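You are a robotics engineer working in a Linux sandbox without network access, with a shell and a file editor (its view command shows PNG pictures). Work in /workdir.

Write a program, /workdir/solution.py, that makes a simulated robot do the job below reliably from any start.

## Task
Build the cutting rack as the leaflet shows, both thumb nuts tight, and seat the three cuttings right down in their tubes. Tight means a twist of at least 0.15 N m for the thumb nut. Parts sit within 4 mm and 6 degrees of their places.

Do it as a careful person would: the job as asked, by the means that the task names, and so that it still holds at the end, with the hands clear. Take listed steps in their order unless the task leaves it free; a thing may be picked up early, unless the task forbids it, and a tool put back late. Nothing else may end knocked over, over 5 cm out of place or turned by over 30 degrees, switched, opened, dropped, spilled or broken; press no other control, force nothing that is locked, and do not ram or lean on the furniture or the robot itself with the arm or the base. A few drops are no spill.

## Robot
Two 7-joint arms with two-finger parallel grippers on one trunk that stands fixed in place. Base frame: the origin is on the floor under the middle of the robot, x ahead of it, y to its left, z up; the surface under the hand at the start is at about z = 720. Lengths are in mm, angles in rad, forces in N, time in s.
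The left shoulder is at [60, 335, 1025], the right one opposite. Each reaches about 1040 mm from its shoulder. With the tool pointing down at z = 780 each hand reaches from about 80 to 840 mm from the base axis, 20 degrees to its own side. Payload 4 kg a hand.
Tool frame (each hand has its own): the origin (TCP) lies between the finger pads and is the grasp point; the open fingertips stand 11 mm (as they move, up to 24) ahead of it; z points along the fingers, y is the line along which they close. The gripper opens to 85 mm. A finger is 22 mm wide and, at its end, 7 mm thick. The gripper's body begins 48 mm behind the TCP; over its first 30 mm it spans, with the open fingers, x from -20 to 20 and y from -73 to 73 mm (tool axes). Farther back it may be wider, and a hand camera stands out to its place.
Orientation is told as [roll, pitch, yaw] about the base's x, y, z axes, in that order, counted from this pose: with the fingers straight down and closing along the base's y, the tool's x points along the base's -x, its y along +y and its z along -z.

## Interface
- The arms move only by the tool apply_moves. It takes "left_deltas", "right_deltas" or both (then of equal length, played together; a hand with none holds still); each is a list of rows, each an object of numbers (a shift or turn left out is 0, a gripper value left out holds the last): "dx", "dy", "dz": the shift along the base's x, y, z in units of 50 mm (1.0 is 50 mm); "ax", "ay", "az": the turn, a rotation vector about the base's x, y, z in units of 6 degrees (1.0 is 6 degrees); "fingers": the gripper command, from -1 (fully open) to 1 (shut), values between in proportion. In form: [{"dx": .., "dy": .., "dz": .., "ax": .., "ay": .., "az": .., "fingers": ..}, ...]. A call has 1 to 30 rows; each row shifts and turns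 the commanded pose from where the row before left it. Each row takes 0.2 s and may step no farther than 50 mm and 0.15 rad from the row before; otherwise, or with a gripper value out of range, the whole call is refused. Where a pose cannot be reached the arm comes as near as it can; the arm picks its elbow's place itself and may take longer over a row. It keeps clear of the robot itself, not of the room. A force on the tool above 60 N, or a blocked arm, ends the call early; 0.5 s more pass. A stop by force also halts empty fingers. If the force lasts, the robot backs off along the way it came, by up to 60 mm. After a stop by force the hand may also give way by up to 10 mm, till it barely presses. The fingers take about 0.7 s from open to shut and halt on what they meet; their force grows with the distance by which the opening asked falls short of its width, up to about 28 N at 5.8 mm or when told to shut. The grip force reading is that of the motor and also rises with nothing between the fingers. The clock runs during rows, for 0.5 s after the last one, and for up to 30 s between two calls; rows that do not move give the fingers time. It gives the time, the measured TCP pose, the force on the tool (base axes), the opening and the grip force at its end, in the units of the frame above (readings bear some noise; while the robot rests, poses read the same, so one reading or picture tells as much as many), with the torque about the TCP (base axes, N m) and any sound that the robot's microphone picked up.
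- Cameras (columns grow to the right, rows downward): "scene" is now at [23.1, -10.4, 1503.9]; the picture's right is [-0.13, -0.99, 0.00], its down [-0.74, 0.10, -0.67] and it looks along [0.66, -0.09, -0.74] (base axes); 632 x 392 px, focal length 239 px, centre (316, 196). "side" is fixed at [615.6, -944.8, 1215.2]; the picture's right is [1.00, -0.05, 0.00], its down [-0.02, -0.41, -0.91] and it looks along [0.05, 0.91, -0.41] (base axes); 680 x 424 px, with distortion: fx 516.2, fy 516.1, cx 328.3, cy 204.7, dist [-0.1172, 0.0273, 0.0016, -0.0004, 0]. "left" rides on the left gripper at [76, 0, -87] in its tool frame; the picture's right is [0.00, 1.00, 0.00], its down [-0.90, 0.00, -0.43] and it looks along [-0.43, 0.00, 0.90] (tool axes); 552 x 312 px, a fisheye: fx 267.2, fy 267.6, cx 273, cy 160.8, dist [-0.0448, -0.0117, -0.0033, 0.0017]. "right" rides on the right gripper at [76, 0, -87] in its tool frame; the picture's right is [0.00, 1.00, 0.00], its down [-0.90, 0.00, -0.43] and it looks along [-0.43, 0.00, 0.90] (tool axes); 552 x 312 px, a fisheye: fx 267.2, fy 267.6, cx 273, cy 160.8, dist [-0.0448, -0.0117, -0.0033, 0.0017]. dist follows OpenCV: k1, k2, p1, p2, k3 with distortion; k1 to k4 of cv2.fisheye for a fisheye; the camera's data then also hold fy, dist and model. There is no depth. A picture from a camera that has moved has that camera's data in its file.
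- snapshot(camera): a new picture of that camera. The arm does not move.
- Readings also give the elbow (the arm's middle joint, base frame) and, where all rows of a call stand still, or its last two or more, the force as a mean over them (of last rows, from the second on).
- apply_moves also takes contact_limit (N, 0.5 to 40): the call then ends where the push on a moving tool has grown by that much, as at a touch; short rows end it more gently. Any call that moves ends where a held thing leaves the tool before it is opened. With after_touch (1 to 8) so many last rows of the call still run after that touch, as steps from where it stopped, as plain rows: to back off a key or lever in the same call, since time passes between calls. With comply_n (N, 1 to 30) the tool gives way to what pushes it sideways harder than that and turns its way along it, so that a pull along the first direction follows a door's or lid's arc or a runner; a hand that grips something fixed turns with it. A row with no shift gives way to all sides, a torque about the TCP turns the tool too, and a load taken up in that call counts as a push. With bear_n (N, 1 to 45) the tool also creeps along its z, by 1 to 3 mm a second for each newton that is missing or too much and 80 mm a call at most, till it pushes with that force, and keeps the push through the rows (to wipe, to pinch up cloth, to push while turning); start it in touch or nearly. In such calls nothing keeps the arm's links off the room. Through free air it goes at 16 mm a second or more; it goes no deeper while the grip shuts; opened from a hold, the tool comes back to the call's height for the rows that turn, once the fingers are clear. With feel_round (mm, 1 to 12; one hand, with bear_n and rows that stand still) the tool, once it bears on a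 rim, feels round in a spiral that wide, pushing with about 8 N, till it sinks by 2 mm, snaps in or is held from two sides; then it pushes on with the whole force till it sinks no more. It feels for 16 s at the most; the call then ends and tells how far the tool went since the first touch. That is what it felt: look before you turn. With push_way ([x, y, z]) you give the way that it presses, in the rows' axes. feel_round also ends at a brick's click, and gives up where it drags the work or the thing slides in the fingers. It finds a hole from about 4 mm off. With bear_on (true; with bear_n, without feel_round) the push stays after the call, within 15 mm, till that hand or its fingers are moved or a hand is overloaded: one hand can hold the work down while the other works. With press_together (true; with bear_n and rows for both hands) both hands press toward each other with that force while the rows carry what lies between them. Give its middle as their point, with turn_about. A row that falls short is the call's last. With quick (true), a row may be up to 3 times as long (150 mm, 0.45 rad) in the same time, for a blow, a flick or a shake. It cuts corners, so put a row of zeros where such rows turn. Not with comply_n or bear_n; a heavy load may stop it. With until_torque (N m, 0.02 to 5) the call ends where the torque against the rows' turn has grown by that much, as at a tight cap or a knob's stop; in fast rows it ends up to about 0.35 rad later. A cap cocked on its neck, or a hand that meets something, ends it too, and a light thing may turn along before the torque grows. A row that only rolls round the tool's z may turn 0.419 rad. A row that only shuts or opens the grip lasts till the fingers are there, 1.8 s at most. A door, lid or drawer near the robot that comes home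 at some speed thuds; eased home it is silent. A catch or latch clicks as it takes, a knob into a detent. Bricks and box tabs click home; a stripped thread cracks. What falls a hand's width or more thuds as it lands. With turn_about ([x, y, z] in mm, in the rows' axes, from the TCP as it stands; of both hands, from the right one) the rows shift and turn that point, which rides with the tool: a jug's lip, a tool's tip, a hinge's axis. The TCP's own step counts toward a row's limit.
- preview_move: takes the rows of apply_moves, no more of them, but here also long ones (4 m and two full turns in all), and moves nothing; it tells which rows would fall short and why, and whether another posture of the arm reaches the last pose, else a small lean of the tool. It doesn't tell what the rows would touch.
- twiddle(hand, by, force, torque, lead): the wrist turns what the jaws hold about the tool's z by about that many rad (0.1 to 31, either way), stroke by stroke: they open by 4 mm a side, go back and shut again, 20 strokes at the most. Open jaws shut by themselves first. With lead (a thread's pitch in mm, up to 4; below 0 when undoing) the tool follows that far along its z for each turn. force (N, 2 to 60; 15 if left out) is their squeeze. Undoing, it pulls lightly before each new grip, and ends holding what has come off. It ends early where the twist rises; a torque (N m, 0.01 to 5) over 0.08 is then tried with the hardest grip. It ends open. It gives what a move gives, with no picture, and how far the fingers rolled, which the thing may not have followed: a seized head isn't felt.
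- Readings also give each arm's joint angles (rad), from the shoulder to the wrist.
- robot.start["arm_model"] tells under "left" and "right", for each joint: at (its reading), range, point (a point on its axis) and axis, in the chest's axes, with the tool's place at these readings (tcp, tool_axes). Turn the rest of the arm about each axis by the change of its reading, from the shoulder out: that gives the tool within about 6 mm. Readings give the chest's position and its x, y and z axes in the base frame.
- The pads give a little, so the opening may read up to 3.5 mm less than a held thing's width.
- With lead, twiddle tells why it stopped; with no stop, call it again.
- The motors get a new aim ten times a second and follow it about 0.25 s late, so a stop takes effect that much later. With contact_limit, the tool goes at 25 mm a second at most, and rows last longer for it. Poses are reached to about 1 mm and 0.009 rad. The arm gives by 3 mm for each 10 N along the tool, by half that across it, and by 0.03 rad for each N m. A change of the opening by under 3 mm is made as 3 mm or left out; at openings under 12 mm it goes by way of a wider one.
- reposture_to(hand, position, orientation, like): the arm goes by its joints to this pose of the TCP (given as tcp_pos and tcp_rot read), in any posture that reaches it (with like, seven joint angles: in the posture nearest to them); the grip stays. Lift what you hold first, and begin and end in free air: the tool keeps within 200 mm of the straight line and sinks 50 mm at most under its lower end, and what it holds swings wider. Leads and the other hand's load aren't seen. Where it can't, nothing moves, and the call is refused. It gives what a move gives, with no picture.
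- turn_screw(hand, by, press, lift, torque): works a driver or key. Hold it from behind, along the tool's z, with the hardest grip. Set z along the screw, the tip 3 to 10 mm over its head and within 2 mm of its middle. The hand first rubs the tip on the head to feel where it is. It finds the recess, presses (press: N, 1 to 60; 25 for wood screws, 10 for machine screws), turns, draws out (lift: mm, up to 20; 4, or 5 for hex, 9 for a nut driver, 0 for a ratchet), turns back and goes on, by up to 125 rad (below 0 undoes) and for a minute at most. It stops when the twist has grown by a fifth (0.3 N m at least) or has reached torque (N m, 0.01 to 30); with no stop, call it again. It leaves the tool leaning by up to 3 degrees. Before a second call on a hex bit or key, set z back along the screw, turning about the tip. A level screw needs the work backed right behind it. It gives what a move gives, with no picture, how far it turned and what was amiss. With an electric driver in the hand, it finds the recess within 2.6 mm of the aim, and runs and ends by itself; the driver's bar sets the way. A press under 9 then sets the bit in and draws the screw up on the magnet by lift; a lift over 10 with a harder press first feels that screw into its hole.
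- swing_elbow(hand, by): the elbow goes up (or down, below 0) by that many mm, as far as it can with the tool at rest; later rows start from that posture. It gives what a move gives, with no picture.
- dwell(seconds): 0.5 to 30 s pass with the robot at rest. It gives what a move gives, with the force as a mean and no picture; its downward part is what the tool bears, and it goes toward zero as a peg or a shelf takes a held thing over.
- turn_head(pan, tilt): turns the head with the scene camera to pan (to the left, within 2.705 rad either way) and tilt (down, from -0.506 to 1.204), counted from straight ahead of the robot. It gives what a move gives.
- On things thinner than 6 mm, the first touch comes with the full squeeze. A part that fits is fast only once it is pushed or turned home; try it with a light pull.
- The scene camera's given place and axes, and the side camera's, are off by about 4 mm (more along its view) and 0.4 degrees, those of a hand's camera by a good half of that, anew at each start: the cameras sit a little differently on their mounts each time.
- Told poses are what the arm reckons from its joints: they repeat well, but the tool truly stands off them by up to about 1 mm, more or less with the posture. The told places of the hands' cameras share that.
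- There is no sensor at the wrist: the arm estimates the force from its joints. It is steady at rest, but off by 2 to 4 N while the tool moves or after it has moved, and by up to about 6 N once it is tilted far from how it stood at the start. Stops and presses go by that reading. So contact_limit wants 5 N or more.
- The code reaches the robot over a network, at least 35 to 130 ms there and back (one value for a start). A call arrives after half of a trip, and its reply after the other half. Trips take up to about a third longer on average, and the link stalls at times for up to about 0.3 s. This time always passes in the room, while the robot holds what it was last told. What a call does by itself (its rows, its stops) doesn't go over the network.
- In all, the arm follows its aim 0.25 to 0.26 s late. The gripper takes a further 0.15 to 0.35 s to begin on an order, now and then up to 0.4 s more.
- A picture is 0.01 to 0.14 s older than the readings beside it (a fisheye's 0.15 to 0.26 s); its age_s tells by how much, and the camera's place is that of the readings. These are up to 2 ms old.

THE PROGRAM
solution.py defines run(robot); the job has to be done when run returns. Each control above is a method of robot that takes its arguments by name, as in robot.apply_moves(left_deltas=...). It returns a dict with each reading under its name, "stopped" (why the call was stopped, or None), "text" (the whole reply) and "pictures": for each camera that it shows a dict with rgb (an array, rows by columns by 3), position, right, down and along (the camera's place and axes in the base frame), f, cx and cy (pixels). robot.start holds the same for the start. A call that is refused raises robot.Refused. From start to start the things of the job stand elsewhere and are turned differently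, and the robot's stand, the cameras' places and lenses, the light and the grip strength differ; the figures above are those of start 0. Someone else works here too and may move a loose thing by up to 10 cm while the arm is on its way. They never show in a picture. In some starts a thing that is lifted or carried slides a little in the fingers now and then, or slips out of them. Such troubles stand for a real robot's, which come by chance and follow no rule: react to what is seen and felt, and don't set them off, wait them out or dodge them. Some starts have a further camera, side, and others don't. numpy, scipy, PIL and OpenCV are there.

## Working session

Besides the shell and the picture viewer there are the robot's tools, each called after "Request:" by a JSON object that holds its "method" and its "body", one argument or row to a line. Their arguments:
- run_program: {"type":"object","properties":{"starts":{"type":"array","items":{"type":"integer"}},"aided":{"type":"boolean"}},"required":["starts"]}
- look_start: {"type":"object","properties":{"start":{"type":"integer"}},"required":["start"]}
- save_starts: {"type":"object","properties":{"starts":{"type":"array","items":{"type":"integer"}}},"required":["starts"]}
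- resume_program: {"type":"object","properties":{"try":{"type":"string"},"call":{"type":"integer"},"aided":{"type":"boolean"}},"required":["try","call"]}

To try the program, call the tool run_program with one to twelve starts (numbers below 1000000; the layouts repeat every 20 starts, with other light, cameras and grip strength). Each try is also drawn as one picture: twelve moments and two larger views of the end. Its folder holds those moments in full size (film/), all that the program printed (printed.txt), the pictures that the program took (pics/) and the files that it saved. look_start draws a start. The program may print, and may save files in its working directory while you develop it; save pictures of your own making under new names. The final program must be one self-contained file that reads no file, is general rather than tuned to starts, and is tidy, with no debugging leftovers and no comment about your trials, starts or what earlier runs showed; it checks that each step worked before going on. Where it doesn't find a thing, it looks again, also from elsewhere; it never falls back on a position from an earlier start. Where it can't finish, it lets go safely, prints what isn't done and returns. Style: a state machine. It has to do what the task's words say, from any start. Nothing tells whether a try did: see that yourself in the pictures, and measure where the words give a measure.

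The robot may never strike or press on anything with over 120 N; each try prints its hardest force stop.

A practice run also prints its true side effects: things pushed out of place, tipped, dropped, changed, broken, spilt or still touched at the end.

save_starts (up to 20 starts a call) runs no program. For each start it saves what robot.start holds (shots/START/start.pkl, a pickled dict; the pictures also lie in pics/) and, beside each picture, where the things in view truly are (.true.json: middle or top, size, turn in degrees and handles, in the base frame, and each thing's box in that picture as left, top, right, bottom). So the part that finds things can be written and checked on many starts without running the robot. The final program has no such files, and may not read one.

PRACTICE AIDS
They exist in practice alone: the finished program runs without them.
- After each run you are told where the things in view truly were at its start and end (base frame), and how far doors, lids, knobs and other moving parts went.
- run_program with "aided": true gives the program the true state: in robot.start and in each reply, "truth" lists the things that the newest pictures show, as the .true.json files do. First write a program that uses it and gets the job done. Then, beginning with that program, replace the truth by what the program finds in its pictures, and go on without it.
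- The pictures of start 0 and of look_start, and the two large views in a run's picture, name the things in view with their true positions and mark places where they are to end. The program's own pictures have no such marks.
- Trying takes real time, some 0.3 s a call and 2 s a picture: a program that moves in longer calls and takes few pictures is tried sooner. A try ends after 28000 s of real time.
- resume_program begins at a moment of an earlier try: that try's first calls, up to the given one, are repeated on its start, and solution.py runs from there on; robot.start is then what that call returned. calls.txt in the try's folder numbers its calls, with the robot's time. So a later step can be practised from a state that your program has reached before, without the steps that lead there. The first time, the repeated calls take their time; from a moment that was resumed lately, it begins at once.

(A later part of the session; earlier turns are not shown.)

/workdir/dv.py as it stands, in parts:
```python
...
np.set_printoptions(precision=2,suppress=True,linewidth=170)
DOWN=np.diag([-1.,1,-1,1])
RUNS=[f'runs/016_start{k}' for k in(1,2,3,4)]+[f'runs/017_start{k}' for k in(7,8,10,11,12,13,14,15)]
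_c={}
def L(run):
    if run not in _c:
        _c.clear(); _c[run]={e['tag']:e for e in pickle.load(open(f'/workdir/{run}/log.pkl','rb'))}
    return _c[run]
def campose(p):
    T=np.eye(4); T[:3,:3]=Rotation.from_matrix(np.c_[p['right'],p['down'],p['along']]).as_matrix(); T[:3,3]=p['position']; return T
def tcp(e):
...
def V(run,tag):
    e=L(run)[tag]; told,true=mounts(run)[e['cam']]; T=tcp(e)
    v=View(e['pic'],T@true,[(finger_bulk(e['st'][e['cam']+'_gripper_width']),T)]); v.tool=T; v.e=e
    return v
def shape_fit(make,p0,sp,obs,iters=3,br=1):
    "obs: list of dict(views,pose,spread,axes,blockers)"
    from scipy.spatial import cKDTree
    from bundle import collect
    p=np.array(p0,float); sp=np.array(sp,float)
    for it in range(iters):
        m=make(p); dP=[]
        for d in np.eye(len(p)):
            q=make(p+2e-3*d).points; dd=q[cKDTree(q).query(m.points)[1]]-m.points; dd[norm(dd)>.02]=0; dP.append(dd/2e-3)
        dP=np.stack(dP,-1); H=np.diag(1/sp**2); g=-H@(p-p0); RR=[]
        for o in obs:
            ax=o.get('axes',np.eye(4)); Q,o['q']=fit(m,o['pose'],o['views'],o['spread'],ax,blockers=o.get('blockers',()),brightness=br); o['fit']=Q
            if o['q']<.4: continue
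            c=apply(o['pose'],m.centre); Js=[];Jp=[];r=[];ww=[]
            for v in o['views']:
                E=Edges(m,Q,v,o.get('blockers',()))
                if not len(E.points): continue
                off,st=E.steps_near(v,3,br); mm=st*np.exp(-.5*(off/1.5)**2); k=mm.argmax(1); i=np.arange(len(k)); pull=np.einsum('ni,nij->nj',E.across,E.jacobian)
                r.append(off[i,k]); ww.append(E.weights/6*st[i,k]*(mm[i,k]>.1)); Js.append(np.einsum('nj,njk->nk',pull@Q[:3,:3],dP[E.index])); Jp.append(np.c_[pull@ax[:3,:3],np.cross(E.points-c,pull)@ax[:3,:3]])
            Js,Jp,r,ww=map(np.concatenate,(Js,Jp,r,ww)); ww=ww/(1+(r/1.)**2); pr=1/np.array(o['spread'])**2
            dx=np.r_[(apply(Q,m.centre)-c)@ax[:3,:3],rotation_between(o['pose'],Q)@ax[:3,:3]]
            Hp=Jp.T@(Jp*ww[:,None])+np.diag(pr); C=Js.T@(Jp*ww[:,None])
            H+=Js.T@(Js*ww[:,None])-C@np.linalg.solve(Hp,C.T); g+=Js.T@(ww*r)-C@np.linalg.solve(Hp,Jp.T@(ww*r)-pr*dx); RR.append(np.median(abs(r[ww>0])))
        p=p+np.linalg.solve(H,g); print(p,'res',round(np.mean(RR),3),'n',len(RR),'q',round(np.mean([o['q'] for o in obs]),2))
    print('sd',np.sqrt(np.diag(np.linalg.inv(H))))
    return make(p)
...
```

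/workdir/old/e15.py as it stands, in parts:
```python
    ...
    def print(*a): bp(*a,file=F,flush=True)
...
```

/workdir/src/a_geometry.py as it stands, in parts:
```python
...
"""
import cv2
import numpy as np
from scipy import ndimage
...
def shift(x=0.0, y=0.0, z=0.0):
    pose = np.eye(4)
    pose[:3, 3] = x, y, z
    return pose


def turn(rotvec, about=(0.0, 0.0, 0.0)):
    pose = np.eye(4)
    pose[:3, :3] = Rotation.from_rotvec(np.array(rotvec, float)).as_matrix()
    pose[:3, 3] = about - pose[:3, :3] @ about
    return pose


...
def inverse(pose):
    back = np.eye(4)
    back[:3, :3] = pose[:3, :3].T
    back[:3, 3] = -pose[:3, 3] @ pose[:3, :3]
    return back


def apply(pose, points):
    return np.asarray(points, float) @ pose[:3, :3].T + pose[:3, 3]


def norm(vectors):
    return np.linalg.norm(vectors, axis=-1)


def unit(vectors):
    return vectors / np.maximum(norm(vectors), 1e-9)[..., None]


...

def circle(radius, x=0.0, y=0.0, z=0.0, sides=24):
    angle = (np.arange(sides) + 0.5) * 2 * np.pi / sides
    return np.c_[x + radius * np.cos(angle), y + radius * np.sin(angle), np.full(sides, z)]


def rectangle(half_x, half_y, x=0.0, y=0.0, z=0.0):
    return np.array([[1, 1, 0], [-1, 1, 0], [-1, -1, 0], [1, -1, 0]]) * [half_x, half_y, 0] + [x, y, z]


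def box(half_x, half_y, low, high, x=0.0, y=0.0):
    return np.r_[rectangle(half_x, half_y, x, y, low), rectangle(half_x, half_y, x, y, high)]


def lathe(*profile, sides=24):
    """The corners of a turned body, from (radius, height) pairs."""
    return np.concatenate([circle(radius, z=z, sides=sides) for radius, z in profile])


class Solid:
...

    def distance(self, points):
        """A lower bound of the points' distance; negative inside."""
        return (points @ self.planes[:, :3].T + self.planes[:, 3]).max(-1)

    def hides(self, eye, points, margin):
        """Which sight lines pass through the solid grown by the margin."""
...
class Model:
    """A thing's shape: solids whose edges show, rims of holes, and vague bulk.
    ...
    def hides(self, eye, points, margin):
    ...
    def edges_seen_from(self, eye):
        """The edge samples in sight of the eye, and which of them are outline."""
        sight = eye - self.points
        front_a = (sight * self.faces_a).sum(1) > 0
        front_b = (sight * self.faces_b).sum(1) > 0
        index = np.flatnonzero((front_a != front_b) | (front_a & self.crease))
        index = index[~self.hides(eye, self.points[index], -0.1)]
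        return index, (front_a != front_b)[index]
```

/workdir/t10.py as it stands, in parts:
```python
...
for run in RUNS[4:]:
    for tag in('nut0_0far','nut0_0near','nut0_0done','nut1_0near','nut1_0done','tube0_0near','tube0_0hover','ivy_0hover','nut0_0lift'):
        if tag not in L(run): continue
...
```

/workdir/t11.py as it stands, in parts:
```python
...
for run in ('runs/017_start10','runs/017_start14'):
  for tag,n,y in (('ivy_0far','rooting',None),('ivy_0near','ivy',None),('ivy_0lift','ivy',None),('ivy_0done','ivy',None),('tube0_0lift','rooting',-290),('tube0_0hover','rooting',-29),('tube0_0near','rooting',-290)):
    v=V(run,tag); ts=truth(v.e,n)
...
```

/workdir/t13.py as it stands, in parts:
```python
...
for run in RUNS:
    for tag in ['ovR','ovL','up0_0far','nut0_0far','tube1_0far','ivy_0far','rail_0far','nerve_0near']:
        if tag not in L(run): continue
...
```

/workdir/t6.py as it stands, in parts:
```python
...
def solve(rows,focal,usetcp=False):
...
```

```bash
cd /workdir && python3 - <<'EOF'
s=open('src/a_geometry.py').read()
s=s.replace('''import cv2
''','''from collections import Counter, namedtuple
from functools import lru_cache
from itertools import permutations

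import cv2
''')
s=s.replace('''def circle(radius''','''def lattice(spans, steps):
    """The points of a regular grid about the origin."""
    axes = [np.arange(-(span // step), span // step + 1) * step for span, step in zip(spans, steps)]
    return np.stack(np.meshgrid(*axes), -1).reshape(-1, len(axes))


def circle(radius''')
s=s.replace('''    def distance(self, points):
        return np.min([solid''','''    def cloud(self, pose):
        """Points that outline the model's volume at a pose."""
        return apply(pose, np.r_[self.corners, self.points[::3]])

    def distance(self, points):
        return np.min([solid''')
open('src/a_geometry.py','w').write(s)
EOF
cat > src/b_kit.py <<'EOF'


# --------------------------------------------------------------- the gripper

FULL_OPENING = 85.0
PLAY = 13.0  # how much wider than a part the fingers open
DOWN = np.diag([-1.0, 1.0, -1.0, 1.0])  # the tool pointing down, closing along y


def fingertip(opening):
    """How far the fingertips stand ahead of the TCP."""
    return float(np.interp(opening, [14, 24, 42, 55, 70, 85], [24.3, 23.9, 22, 19.6, 16, 11]))


def pad_outline(opening, y):
    edge = [(11, -37.4), (11, -3.2), (8.1, 0), (-8.1, 0), (-11, -3.2), (-11, -37.4)]
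    return np.array([(x, y, fingertip(opening) + z) for x, z in edge])


def pad_marks(opening):
    """The outlines of the pads and of their pale side strips."""
    rims = []
    for side in (-1, 1):
        strip = [(1.7, -37.4), (6.6, -37.4), (6.6, -3.2), (1.7, -3.2)]
        rims.append(pad_outline(opening, side * opening / 2)[::side])
        rims.append(np.array([(11, side * (opening / 2 + y), fingertip(opening) + z) for y, z in strip])[::side])
    return Model(rims=rims, bulk=[box(10, 10, -70, -60)], spacing=1.5)


def finger_solids(opening):
    inner, tip = opening / 2, fingertip(opening)
    solids = []
    for side in (-1, 1):
        solids.append(np.r_[pad_outline(opening, side * inner), pad_outline(opening, side * (inner + 7))])
        solids.append(box(8, 3, tip - 40, tip - 11, y=side * (inner + 10)))
        solids.append(np.r_[box(15, 11, tip - 50, tip - 38, y=side * (inner + 13)),
                            rectangle(20, 29, y=side * 44, z=-62)])
    return solids


@lru_cache(None)
def finger_shade(opening):
    """What the fingers cover in their own camera's picture, with a margin."""
    pads = [box(12, 4.6, fingertip(opening) - 38, fingertip(opening) + 0.8, y=side * (opening / 2 + 3.5))
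            for side in (-1, 1)]
    return Model(bulk=finger_solids(opening) + pads)


HAND_BODY = Model([box(20, 73, -78, -48), lathe((43, -78), (47, -310), sides=16), box(28, 50, -115, -78, x=68)],
                  spacing=8)


@lru_cache(None)
def hand_cloud(opening):
    """Points that outline the hand and wrist, in the tool frame."""
    fingers = Model(finger_solids(opening), spacing=5)
    return np.r_[fingers.corners, fingers.points, HAND_BODY.points]


# ------------------------------------------------------------------- the kit

TABLE_HEIGHT = 720.0
BOARD_THICKNESS = 12.0
BASE_THICKNESS = 20.0
MORTISES = (-90.0, 90.0)
POCKETS = (46.0, 0.0, -46.0)  # from left to right
THREAD_PITCH = 1.0
NUT_TRAVEL = 6.0  # from resting on the stud to touching the rail
NUT_TORQUE = 0.3

# Means and deviations of log(red / green), log(blue / green) and log(green), relative to the board.
COLOURS = {
    "board": ((0.0, 0.0, -0.3), (0.06, 0.07, 0.6)),
    "table": ((0.18, -0.03, -0.7), (0.07, 0.07, 0.4)),
    "dark wood": ((0.51, -0.02, -1.7), (0.13, 0.15, 0.7)),
    "oak": ((0.58, -0.42, -1.7), (0.18, 0.16, 0.7)),
    "brass": ((0.22, -0.8, -0.9), (0.14, 0.27, 0.8)),
    "glint": ((-0.3, 0.4, 0.3), (0.17, 0.3, 0.25)),
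    "glass": ((-0.27, -0.07, -0.95), (0.11, 0.11, 0.35)),
    "green leaf": ((-0.72, -1.05, -0.9), (0.14, 0.35, 0.6)),
    "green collar": ((-1.2, -1.2, -1.6), (0.25, 0.3, 0.6)),
    "pink leaf": ((0.56, 0.55, -1.5), (0.17, 0.16, 0.8)),
    "pink collar": ((1.3, 1.03, -2.6), (0.27, 0.22, 0.6)),
    "yellow leaf": ((-0.1, -1.3, -1.0), (0.15, 0.45, 0.8)),
    "yellow collar": ((0.25, -1.7, -1.5), (0.13, 0.35, 0.6)),
}

Grasp = namedtuple("Grasp", "pose width cost")


def grasps(point, closing, width, leans, depths, best_lean=0.0, cost=0.0):
    """Tool poses in a part's frame that close on a point of it.

    A lean turns the tool from the part's top about the closing direction; a
    depth is how far the fingertips pass the point, the first being the best.
    """
    found = []
    for lean in leans:
        forward = apply(turn(closing * lean), -Z)
        for side in (1, -1):
            for rank, depth in enumerate(depths):
                pose = shift(*(point + (depth - fingertip(width)) * forward))
                pose[:3, :3] = np.c_[np.cross(side * closing, forward), side * closing, forward]
                found.append(Grasp(pose, width, cost + 0.3 * rank + 0.5 * (abs(lean) - best_lean) ** 2))
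    return found


class Kind:
    """One sort of part.

    turns: how many turns about its z leave it the same.
    rests: the orientations in which it can lie, as rotation vectors.
    holder, stand: what it is supplied in, and the height of its origin there.
    entry: how far above its seat it first meets the rack.
    gains: the weights of brightness and of colour in finding its edges.
    """

    def __init__(self, name, model, colours, turns, rests, stand, holder=None, holds=(), entry=0.0, gains=(1, 1)):
        self.name, self.model, self.colours, self.turns = name, model, colours, turns
        self.stand, self.holder, self.entry, self.gains = stand, holder, entry, gains
        self.round = turns > 2
        self.rests = [shift(z=-apply(turn(rest), model.corners)[:, 2].min()) @ turn(rest) for rest in rests]
        self.grasps = [grasp for grasp in holds if model.distance(apply(grasp.pose, HAND_BODY.points)).min() > 4]
        trials = np.random.default_rng(0).uniform(model.corners.min(0), model.corners.max(0), (2000, 3))
        self.inside = trials[model.distance(trials) < -1.5][:48]


BASE = Kind(
    "base",
    Model([box(40, 112, -BASE_THICKNESS, 0)],
          [rectangle(17.25, 7.5, y=y) for y in MORTISES] + [circle(12.9, y=y) for y in POCKETS],
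          [cleat for x in (-1, 1) for y in (-1, 1)
           for cleat in (box(4, 14, -20, -12.5, 44.5 * x, 106.5 * y), box(14, 4, -20, -12.5, 34.5 * x, 116.5 * y))]),
    ["dark wood"], 2, [0 * Z], BASE_THICKNESS,
    Model(bulk=[box(160, 390, -BOARD_THICKNESS, 0, x=10)]))

UPRIGHT = Kind(
    "upright",
    Model([box(17, 7, -14, 0), np.r_[box(32.3, 7, 0, 10.3), rectangle(21.2, 7, z=58)],
           lathe((2.85, 58), (2.85, 77), sides=16)]),
    ["oak"], 2, [0 * Z, np.pi / 2 * X, 1.8 * Y], 14.0,
    Model(bulk=[box(23.5, 13.5, 0, 12)]),
    grasps(39 * Z, Y, 14, np.arange(-1.6, 1.61, 0.1), [12.5], best_lean=0.5)
    + grasps(16 * Z, X, 64, np.arange(-1.6, 1.61, 0.1), [8, 5], best_lean=0.8, cost=1),
    entry=14.0)

RAIL = Kind(
    "rail",
    Model([box(21, 106.3, 0, 10)],
          [circle(radius, y=y, z=z)[::way] for z, way in ((10, 1), (0, -1))
           for radius, places in ((13, POCKETS), (3.75, MORTISES)) for y in places]),
    ["dark wood"], 2, [0 * Z, np.pi / 2 * Y], 12.0,
    Model(bulk=[box(23, 5, 0, 12, y=y) for y in (-68, 68)]),
    [Grasp(turn(cant * Y, 5 * Z) @ grasp.pose, 42.5, grasp.cost + 3 * abs(cant))
     for cant in (-0.2, -0.1, 0, 0.1, 0.2)
     for grasp in grasps(5 * Z, X, 42.5, np.arange(-0.6, 0.61, 0.05), [12, 8, 6, 4])],
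    entry=19.0)

NUT = Kind(
    "thumb nut",
    Model([lathe((6.8, 0), (6.8, 5), sides=16), lathe((11, 5), (12, 6), (12, 14), (11, 15))],
          [circle(3.3, z=15, sides=12), circle(3.3, sides=12)[::-1]]),
    ["brass", "glint"], 24, [0 * Z, 0.8 * Y, np.pi / 2 * Y, np.pi * Y], 0.0, None,
    grasps(10 * Z, Y, 24, np.r_[-3.1:-0.15:0.1, -0.15:0.16:0.05, 0.2:3.15:0.1], [6.5, 4]),
    entry=3.0)

TUBE = Kind(
    "tube",
    Model([lathe((3.4, 0.6), (7, 2.9), (9.3, 6.5), (9.9, 10), (9.9, 90.2), sides=20), lathe((12.2, 90.2), (12.2, 91.5))],
          [circle(10.2, z=91.5)]),
    ["glass"], 24, [0 * Z, np.pi / 2 * Y], 0.0,
    Model(bulk=[box(18.5, 18.5, 0, 22)]),
    grasps(87 * Z, Y, 24, np.arange(-1.6, 1.61, 0.1), [8, 5, 3], best_lean=0.3),
    entry=73.0, gains=(0.5, 2))


def cutting(colour):
    return Kind(
        colour + " cutting",
        Model([lathe((12.65, 0), (12.65, 13)), lathe((10, 0), (5.6, -19), sides=16), lathe((1.9, -19), (1.9, -44), sides=12)],
              bulk=[lathe((3, 13.5), (17, 27), (17, 40), (8, 47), sides=8)]),
        [colour + " leaf", colour + " collar"], 24, [1.44 * Y], 47.0,
        Model(bulk=[box(16, 16, 0, 47)]),
        grasps(13 * Z, Y, 25, [1.4, 1.45, 1.5, 1.55, 1.6], [6.5], best_lean=1.55),
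        entry=46.0, gains=(0.6, 1))


CUTTINGS = {colour: cutting(colour) for colour in ("green", "pink", "yellow")}
SUPPLY = {UPRIGHT: 2, RAIL: 1, NUT: 2, TUBE: 3, **dict.fromkeys(CUTTINGS.values(), 1)}

Step = namedtuple("Step", "name kind seat")  # the seat is a position in the base's frame


def assembly_steps(colours):
    """The leaflet's steps, given the cuttings' colours from left to right."""
    ends, places = list(zip(("right", "left"), MORTISES)), list(zip(("left", "middle", "right"), POCKETS))
    return ([Step(f"{end} upright", UPRIGHT, (0, y, 0)) for end, y in ends]
            + [Step("rail", RAIL, (0, 0, 58))]
            + [Step(f"{end} thumb nut", NUT, (0, y, 68)) for end, y in ends[::-1]]
            + [Step(f"{place} tube", TUBE, (0, y, -5)) for place, y in places]
            + [Step(f"{colour} cutting", CUTTINGS[colour], (0, y, 87)) for colour, y in zip(colours, POCKETS)])
EOF
cat > src/c_vision.py <<'EOF'


# -------------------------------------------------------------------- vision

WORK_AREA = lattice((270, 570, 0), (3, 3, 1)) + [750, -50, TABLE_HEIGHT]
NOISE = np.random.default_rng(0).standard_normal((2000, 6))


def colour_mix(gains):
    """From red, green and blue to brightness and two colour differences."""
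    mix = np.array([[0.3, 1.5, 0.5], [0.5, -1.5, 0.5], [0.2, 0.0, -1.0]])
    return (mix * [gains[0], gains[1], 1.0]).astype(np.float32)


def edge_strength(contrast):
    return contrast ** 2 / (contrast ** 2 + 0.1 ** 2)


def camera_pose(picture):
    pose = shift(*picture["position"])
    pose[:3, :3] = Rotation.from_matrix(np.c_[picture["right"], picture["down"], picture["along"]]).as_matrix()
    return pose


class View:
    """A hand camera's picture, with the camera's pose and what stands in its way."""

    def __init__(self, picture, pose, blockers=()):
        self.rgb = np.asarray(picture["rgb"])
        self.pose, self.eye = pose, pose[:3, 3]
        self.focal = np.array([picture["f"], picture["fy"]])
        self.centre = np.array([picture["cx"], picture["cy"]])
        self.bulge = [*picture["dist"][::-1], 1.0]
        self.blockers = list(blockers)
        self.light = cv2.GaussianBlur((self.rgb.astype(np.float32) / 255) ** 2.2 + 0.008, (0, 0), 0.6)
        rows, columns = np.nonzero(cv2.blur(self.rgb.max(2), (5, 5)) > 25)
        lit = np.zeros(self.rgb.shape[:2], np.uint8)
        cv2.fillConvexPoly(lit, cv2.convexHull(np.c_[columns, rows].astype(np.int32)), 1)
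        self.usable = ndimage.binary_erosion(lit, iterations=5).astype(np.float32)
        self.edge_maps = {}

    def project(self, points):
        local = (points - self.eye) @ self.pose[:3, :3]
        off_axis = np.maximum(np.hypot(local[..., 0], local[..., 1]), 1e-9)
        angle = np.arctan2(off_axis, local[..., 2])
        bent = angle * np.polyval(self.bulge, np.minimum(angle, 1.3) ** 2)
        return self.centre + self.focal * local[..., :2] * (bent / off_axis)[..., None]

    def jacobian(self, points):
        """Pixels per mm along the base's axes, as points x 2 x 3."""
        steps = self.project(points[:, None] + 0.1 * np.eye(3)) - self.project(points)[:, None]
        return steps.transpose(0, 2, 1) / 0.1

    @staticmethod
    def read(image, pixels):
        """The image's values at the pixels, zero outside it."""
        flat = pixels.reshape(-1, 2).astype(np.float32)
        grid = np.pad(flat, ((0, 512 - len(flat) % 512), (0, 0))).reshape(-1, 512, 2)
        values = cv2.remap(image, grid, None, cv2.INTER_LINEAR).reshape(-1, *image.shape[2:])
        return values[:len(flat)].reshape(pixels.shape[:-1] + image.shape[2:])

    def sees(self, points, blockers=()):
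        seen = self.read(self.usable, self.project(points)) > 0.99
        for model, pose in [*self.blockers, *blockers]:
            if seen.any():
                back = inverse(pose)
                seen[seen] = ~model.hides(apply(back, self.eye), apply(back, points[seen]), -0.5)
        return seen

    def edge_map(self, gains):
        """Per pixel, (a, b, c): an edge with normal angle t scores (a + b cos 2t + c sin 2t) squared."""
        if gains not in self.edge_maps:
            channels = np.log(cv2.GaussianBlur(self.light, (0, 0), 0.7)) @ colour_mix(gains)
            down, right = np.gradient(channels, axis=(0, 1))
            xx, xy, yy = (right * right).sum(2), (right * down).sum(2), (down * down).sum(2)
            energy = xx + yy + 1e-9
            scale = np.sqrt(edge_strength(np.sqrt(energy))) * self.usable / (2 * energy)
            self.edge_maps[gains] = np.dstack([energy, xx - yy, 2 * xy]) * scale[..., None]
        return self.edge_maps[gains]

    def colour_map(self, names):
        """Per pixel, how likely it shows one of these colours; the pale board is the reference."""
        log = np.log(self.light)
        places = WORK_AREA[::17]
        samples = self.read(log, self.project(places[self.sees(places)]))
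        log = log - np.median(samples[samples[:, 1] >= np.percentile(samples[:, 1], 70)], 0)
        feature = np.dstack([log[..., 0] - log[..., 1], log[..., 2] - log[..., 1], log[..., 1]])
        density = {name: np.exp(-0.5 * (((feature - np.float32(mean)) / np.float32(deviation)) ** 2).sum(2))
                   / np.float32(np.prod(deviation)) for name, (mean, deviation) in COLOURS.items()}
        return sum(density[name] for name in names) / (sum(density.values()) + 0.3) * self.usable


class Edges:
    """The edges of a model at a pose, as they should appear in a view."""

    def __init__(self, model, pose, view, blockers=()):
        index = model.edges_seen_from(apply(inverse(pose), view.eye))
        self.index = index = index[view.sees(apply(pose, model.points[index]), blockers)]
        self.view = view
        self.points = apply(pose, model.points[index])
        self.pixels = view.project(self.points)
        self.jacobian = view.jacobian(self.points)
        along = np.einsum("nij,nj->ni", self.jacobian, model.tangents[index] @ pose[:3, :3].T)
        self.along = unit(along)
        self.across = self.along[:, ::-1] * [1, -1]
        self.weights = np.minimum(norm(along) * model.lengths[index], 5.0)

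    def motion(self, basis, pivot):
        """Pixels per shift along and per turn about the basis's axes, as points x 2 x 6."""
        turning = np.cross((self.points - pivot)[:, None], self.jacobian)
        return np.concatenate([self.jacobian @ basis, turning @ basis], 2)

    def confirmed(self, changes, basis, pivot, gains):
        """For each small change of the pose, the length of the edges that the picture confirms."""
        some = slice(None, None, 1 + len(self.points) // 120)
        moved = np.tensordot(changes, self.motion(basis, pivot)[some], (1, 2))
        nx, ny = self.across[some].T
        values = self.view.read(self.view.edge_map(gains), self.pixels[some] + moved)
        response = values[..., 0] + values[..., 1] * (nx * nx - ny * ny) + values[..., 2] * 2 * nx * ny
        return response ** 2 @ self.weights[some] * some.step

    def steps_near(self, reach, gains):
        """Offsets across each edge at which the picture has a step, and their strengths."""
        offsets = np.arange(-reach - 1, reach + 1.01, 0.5)
        lines = self.pixels[:, None] + offsets[:, None] * self.across[:, None]
        profile = 1e-4 + sum(View.read(self.view.light, lines + side * self.along[:, None]) for side in (-1.2, 0, 1.2))
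        profile /= profile.mean(1, keepdims=True)
        slope = norm((profile[:, 2:] - profile[:, :-2]) @ colour_mix(gains))
        before, here, after = slope[:, :-2], slope[:, 1:-1], slope[:, 2:]
        peak = (here > before) & (here >= after)
        between = 0.25 * (before - after) / np.minimum(before - 2 * here + after, -1e-9)
        strength = edge_strength(here / profile[:, 2:-2].mean(2))
        return offsets[2:-2] + np.where(peak, between, 0), np.where(peak, strength, 0)


def locate(model, guess, views, spread, blockers=(), gains=(1, 1), axes=np.eye(4), pivot=None):
    """Moves a model from a guessed pose until its edges lie on those in the views.

    spread holds the standard deviations of the guess: shifts along the given
    axes, then turns about them through the pivot. Returns the pose and its
    support, the share of the model's visible edges that were found there.
    """
    pivot = apply(guess, model.centre) if pivot is None else pivot
    basis, spread = axes[:3, :3], np.array(spread, float)

    def changed(change):
        return shift(*basis @ change[:3]) @ turn(basis @ change[3:], pivot) @ guess

    sights = [Edges(model, guess, view, blockers) for view in views]
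    length = sum(edges.weights.sum() for edges in sights)
    if length < 15:
        return guess, 0.0
    trials = NOISE * spread * 1.3
    for narrowing in (0.3, 0.1, 0):
        score = sum(edges.confirmed(trials, basis, pivot, gains) for edges in sights) / length
        best = trials[np.argsort(0.008 * ((trials / spread) ** 2).sum(1) - score)[:20]]
        trials = np.repeat(best, 30, 0) + NOISE[:600] * spread * narrowing
    change, prior = best[0], np.diag(1 / spread ** 2)
    for blur in (1.6, 1.0, 0.7):
        sights = [Edges(model, changed(change), view, blockers) for view in views]
        rows = np.concatenate([np.einsum("ni,nij->nj", edges.across, edges.motion(basis, pivot + basis @ change[:3]))
                               for edges in sights])
        offsets, strengths = map(np.concatenate, zip(*(edges.steps_near(np.ceil(2.5 * blur), gains) for edges in sights)))
        weights = np.concatenate([edges.weights for edges in sights])
        step = np.zeros(6)
        for _ in range(8):
            match = strengths * np.exp(-0.5 * ((offsets - (rows @ step)[:, None]) / blur) ** 2)
            total = match.sum(1)
            aim = (match * offsets).sum(1) / np.maximum(total, 1e-9)
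            trust = weights / 6 * total / (total + 0.3) / blur ** 2
            step = np.linalg.solve(rows.T @ (rows * trust[:, None]) + prior, rows.T @ (trust * aim) - prior @ change)
        change = change + step
    found = (strengths * np.exp(-0.5 * (offsets - (rows @ step)[:, None]) ** 2)).max(1)
    return changed(change), float(weights @ found / max(weights.sum(), 40))


def true_mount(picture, told_mount, opening):
    """Where a hand's camera really sits in the tool frame, going by the pads in its picture."""
    view, pads = View(picture, told_mount), pad_marks(opening)
    starts = [shift(*step) for step in lattice((4, 4, 0), (4, 4, 1)) @ told_mount[:3, :3].T]
    fits = [locate(pads, start, [view], [3] * 3 + [0.0035] * 3, pivot=view.eye) for start in starts]
    pose, support = max(fits, key=lambda fit: fit[1])
    return inverse(pose) @ told_mount, support


def colour_share(kind, poses, views, maps, blockers):
    """For each pose, the share of the part's visible body that has its colours."""
    points = kind.inside @ poses[:, :3, :3].transpose(0, 2, 1) + poses[:, None, :3, 3]
    total, count = 0.0, 0.0
    for view, image in zip(views, maps):
        seen = view.sees(points.reshape(-1, 3), blockers).reshape(points.shape[:2])
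        total = total + (view.read(image, view.project(points)) * seen).sum(1)
        count = count + seen.sum(1)
    return total / np.maximum(count, 0.6 * len(kind.inside))


def search(kind, views, rests, ground, blockers=(), slack=1.0):
    """The likeliest poses of a part anywhere in the views, as (score, pose), best first.

    rests are poses on a floor at height zero; ground gives the floor's height
    under points. slack widens the allowance for leaning.
    """
    maps = [view.colour_map(kind.colours) for view in views]
    blurred = [cv2.GaussianBlur(image, (0, 0), 2) for image in maps]
    floor = WORK_AREA * [1, 1, 0] + np.outer(ground(WORK_AREA), Z)
    seeds = []
    for rest in rests:
        centre = apply(rest, kind.model.centre)
        places = floor + centre[2] * Z
        places = places[np.max([view.read(image, view.project(places)) for view, image in zip(views, blurred)], 0) > 0.25]
        sights = [view.sees(places, blockers) for view in views]
        upright = abs(rest[2, 2]) > 0.99
        turns = 1 if upright and kind.round else int(np.clip(kind.model.radius / 2, 12, 36)) * (1 if upright else 2)
        for angle in np.arange(turns) * (np.pi if upright else 2 * np.pi) / turns - np.pi / 2:
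            pose = turn(angle * Z) @ shift(*-centre) @ rest
            points = places[:, None] + apply(pose, kind.inside[:24])
            share = sum(view.read(image, view.project(points)).mean(1) * seen
                        for view, image, seen in zip(views, maps, sights)) / (np.sum(sights, 0) + 0.3)
            for _ in range(6 if len(share) else 0):
                best = share.argmax()
                seeds.append((share[best], shift(*places[best]) @ pose))
                share[norm(places - places[best]) < 10] = 0
    seeds.sort(key=lambda seed: -seed[0])
    spread = (4, 4, slack, 0.02 * slack, 0.02 * slack, 0.07)
    fits = []
    for share, seed in seeds:
        alike = sum(norm(apply(seed, kind.model.centre) - apply(pose, kind.model.centre)) < 25 for _, pose in fits)
        if share > 0.2 and len(fits) < 24 and alike < 8:
            pose, support = locate(kind.model, seed, views, spread, blockers, kind.gains)
            fits.append((support * np.sqrt(colour_share(kind, pose[None], views, maps, blockers)[0]), pose))
    distinct = []
    for score, pose in sorted(fits, key=lambda fit: -fit[0]):
        if all(kind.model.distance(apply(inverse(other) @ pose, kind.inside)).min() > 0 for _, other in distinct):
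            distinct.append((score, pose))
    return distinct


def colours_on_leaflet(view):
    """The cuttings' colours from left to right in the leaflet's view from above, or None."""
    log = np.log(view.light)
    paper = (log.min(2) > np.log(0.4) + np.percentile(log.min(2), 99)) & (log[..., 2] - log[..., 0] > -0.7)
    sheets, count = ndimage.label(ndimage.binary_closing(paper, iterations=1))
    if not count:
        return None
    sheet = sheets == 1 + np.bincount(sheets.ravel())[1:].argmax()
    log = log - np.median(log[sheet], 0)
    red, blue = log[..., 0] - log[..., 1], log[..., 2] - log[..., 1]
    cues = {"green": -red, "pink": np.minimum(red, blue + 0.6) * (blue > 0), "yellow": (-blue - 1) * (np.abs(red) < 0.6)}
    figures, count = ndimage.label(ndimage.binary_opening(ndimage.binary_fill_holes(sheet) & ~sheet))
    for label in range(1, count + 1):
        rows, columns = np.nonzero(figures == label)
        if len(rows) < 200:
            continue
        middle, size, angle = cv2.minAreaRect(np.c_[columns, rows].astype(np.float32))
        angle = np.radians(angle + 90 * (size[1] > size[0]))
        if len(rows) < 0.85 * size[0] * size[1] or not 1.9 < max(size) / min(size) < 4:
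            continue
        along = np.array([np.cos(angle), np.sin(angle)])
        along *= np.sign(along @ (Y @ view.pose[:3, :2]))
        spots = [np.hypot(*(np.c_[columns, rows] - middle - along * max(size) * y / 224).T) < 0.07 * max(size)
                 for y in POCKETS]
        seen = {colour: [np.percentile(cue[rows[spot], columns[spot]], 75) for spot in spots]
                for colour, cue in cues.items()}
        order = max(permutations(cues), key=lambda order: sum(seen[colour][k] for k, colour in enumerate(order)))
        if all(np.argmax(seen[colour]) == k and seen[colour][k] > 0.1 for k, colour in enumerate(order)):
            return order
    return None
EOF
python3 - <<'EOF'
s=open('/workdir/src/a_geometry.py').read()
s=s.replace('''        """The edge samples in sight of the eye, and which of them are outline."""''','''        """The edge samples that the eye sees as outline or crease."""''')
s=s.replace('''        index = index[~self.hides(eye, self.points[index], -0.1)]
        return index, (front_a != front_b)[index]''','''        return index[~self.hides(eye, self.points[index], -0.1)]''')
open('/workdir/src/a_geometry.py','w').write(s)
s=open('/workdir/dv.py').read()
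s=s.replace("finger_bulk(e['st'][e['cam']+'_gripper_width'])","finger_shade(round(e['st'][e['cam']+'_gripper_width']))").replace("DOWN=np.diag([-1.,1,-1,1])\n","")
open('/workdir/dv.py','w').write(s)
EOF
cat > t15.py <<'EOF'
from dv import *
import time
for run in RUNS[4:]:
    t0=time.time(); vs=[V(run,'ovL'),V(run,'ovR')]; out=[]; bl=[]
    g=lambda P:np.full(len(P),732.)
    for kind,n in [(BASE,1),*SUPPLY.items()]:
        f=search(kind,vs,[shift(z=kind.stand)],g,bl)
        out.append(kind.name[:5]+' '+' '.join(f'{s:.2f}'+(f'{np.round(p[:3,3]).astype(int).tolist()}'.replace(' ','') if k<n and run==RUNS[7] else '')+('|' if k==n-1 else '') for k,(s,p) in enumerate(f[:n+1])))
        bl+=[(kind.model,p) for s,p in f[:n]]
    print(run[-2:],round(time.time()-t0,1),'; '.join(out))
    print('   ',[(t,colours_on_leaflet(V(run,t))) for t in('ivy_0far','ivy_0near','ivy_0hover','ivy_0done','peper_0done','ovR','up0_0far') if t in L(run)])
EOF
python3 t15.py
```

```text
t7 7.4 base 0.77|; uprig 0.67 0.66| 0.17; rail 0.16| 0.11; thumb 0.32 0.32| 0.31; tube 0.39 0.38 0.29|; green 0.46|; pink  0.54|; yello 0.48|
    [('ivy_0far', ('green', 'pink', 'yellow')), ('ivy_0near', ('green', 'pink', 'yellow')), ('ivy_0hover', ('green', 'pink', 'yellow')), ('ivy_0done', ('green', 'pink', 'yellow')), ('peper_0done', ('green', 'pink', 'yellow')), ('ovR', None), ('up0_0far', ('green', 'pink', 'yellow'))]
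t8 5.5 base 0.80|; uprig 0.38 0.22|; rail 0.33|; thumb 0.67 0.65| 0.30; tube 0.53 0.13 0.09|; green 0.51|; pink  0.62| 0.22; yello 0.49|
    [('ivy_0far', ('green', 'pink', 'yellow')), ('ivy_0near', ('green', 'pink', 'yellow')), ('ivy_0hover', ('green', 'pink', 'yellow')), ('ivy_0done', ('green', 'pink', 'yellow')), ('peper_0done', ('green', 'pink', 'yellow')), ('ovR', None), ('up0_0far', None)]
10 9.4 base 0.79|; uprig 0.74 0.67| 0.25; rail 0.16| 0.16; thumb 0.63 0.28| 0.02; tube 0.31 0.11 0.11|; green 0.46|; pink  0.55| 0.35; yello 0.56|
    [('ivy_0far', ('green', 'pink', 'yellow')), ('ivy_0near', ('green', 'pink', 'yellow')), ('ivy_0hover', ('green', 'pink', 'yellow')), ('ivy_0done', ('green', 'pink', 'yellow')), ('peper_0done', ('green', 'pink', 'yellow')), ('ovR', None), ('up0_0far', None)]
11 9.5 base 0.75[716,-76,753]| 0.12; uprig 0.62[702,233,746] 0.61[702,157,746]| 0.30; rail 0.42[589,475,745]|; thumb 0.43[1015,-268,732] 0.34[1021,-228,732]| 0.17; tube 0.38[696,-360,732] 0.33[725,406,732] 0.23[702,424,732]|; green 0.42[612,-364,779]|; pink  0.55[613,-434,779]| 0.18; yello 0.42[612,-296,780]| 0.19
    [('ivy_0far', ('green', 'pink', 'yellow')), ('ivy_0near', ('green', 'pink', 'yellow')), ('ivy_0hover', ('green', 'pink', 'yellow')), ('ivy_0done', ('green', 'pink', 'yellow')), ('peper_0done', ('green', 'pink', 'yellow')), ('ovR', None), ('up0_0far', ('green', 'pink', 'yellow'))]
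12 6.8 base 0.77|; uprig 0.37 0.21| 0.14; rail 0.32| 0.14; thumb 0.67 0.66| 0.57; tube 0.50 0.48 0.48| 0.37; green 0.49|; pink  0.56|; yello 0.50|
    [('ivy_0far', ('green', 'pink', 'yellow')), ('ivy_0near', ('green', 'pink', 'yellow')), ('ivy_0hover', ('green', 'pink', 'yellow')), ('ivy_0done', ('green', 'pink', 'yellow')), ('peper_0done', ('green', 'pink', 'yellow')), ('ovR', None), ('up0_0far', ('green', 'pink', 'yellow'))]
13 6.5 base 0.80|; uprig 0.65 0.44| 0.23; rail 0.33| 0.20; thumb 0.67 0.67| 0.45; tube 0.34 0.17 0.15|; green 0.48|; pink  0.59| 0.23; yello 0.48|
    [('ivy_0far', ('green', 'pink', 'yellow')), ('ivy_0near', ('green', 'pink', 'yellow')), ('ivy_0hover', ('green', 'pink', 'yellow')), ('ivy_0done', ('green', 'pink', 'yellow')), ('peper_0done', ('green', 'pink', 'yellow')), ('ovR', None), ('up0_0far', ('green', 'pink', 'yellow'))]
14 7.9 base 0.79|; uprig 0.68 0.62| 0.31; rail 0.32|; thumb 0.51 0.37| 0.36; tube 0.46 0.34 0.28| 0.27; green 0.42|; pink  0.54| 0.12; yello 0.46|
    [('ivy_0far', None), ('ivy_0near', ('green', 'pink', 'yellow')), ('ivy_0hover', ('green', 'pink', 'yellow')), ('ivy_0done', ('green', 'pink', 'yellow')), ('peper_0done', None), ('ovR', None), ('up0_0far', None)]
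15 7.7 base 0.82|; uprig 0.65 0.64| 0.19; rail 0.34| 0.18; thumb 0.67 0.65| 0.28; tube 0.48 0.38 0.32| 0.29; green 0.48|; pink  0.56|; yello 0.49|
    [('ivy_0far', ('green', 'pink', 'yellow')), ('ivy_0near', None), ('ivy_0hover', ('green', 'pink', 'yellow')), ('ivy_0done', ('green', 'pink', 'yellow')), ('peper_0done', ('green', 'pink', 'yellow')), ('ovR', None), ('up0_0far', None)]
```

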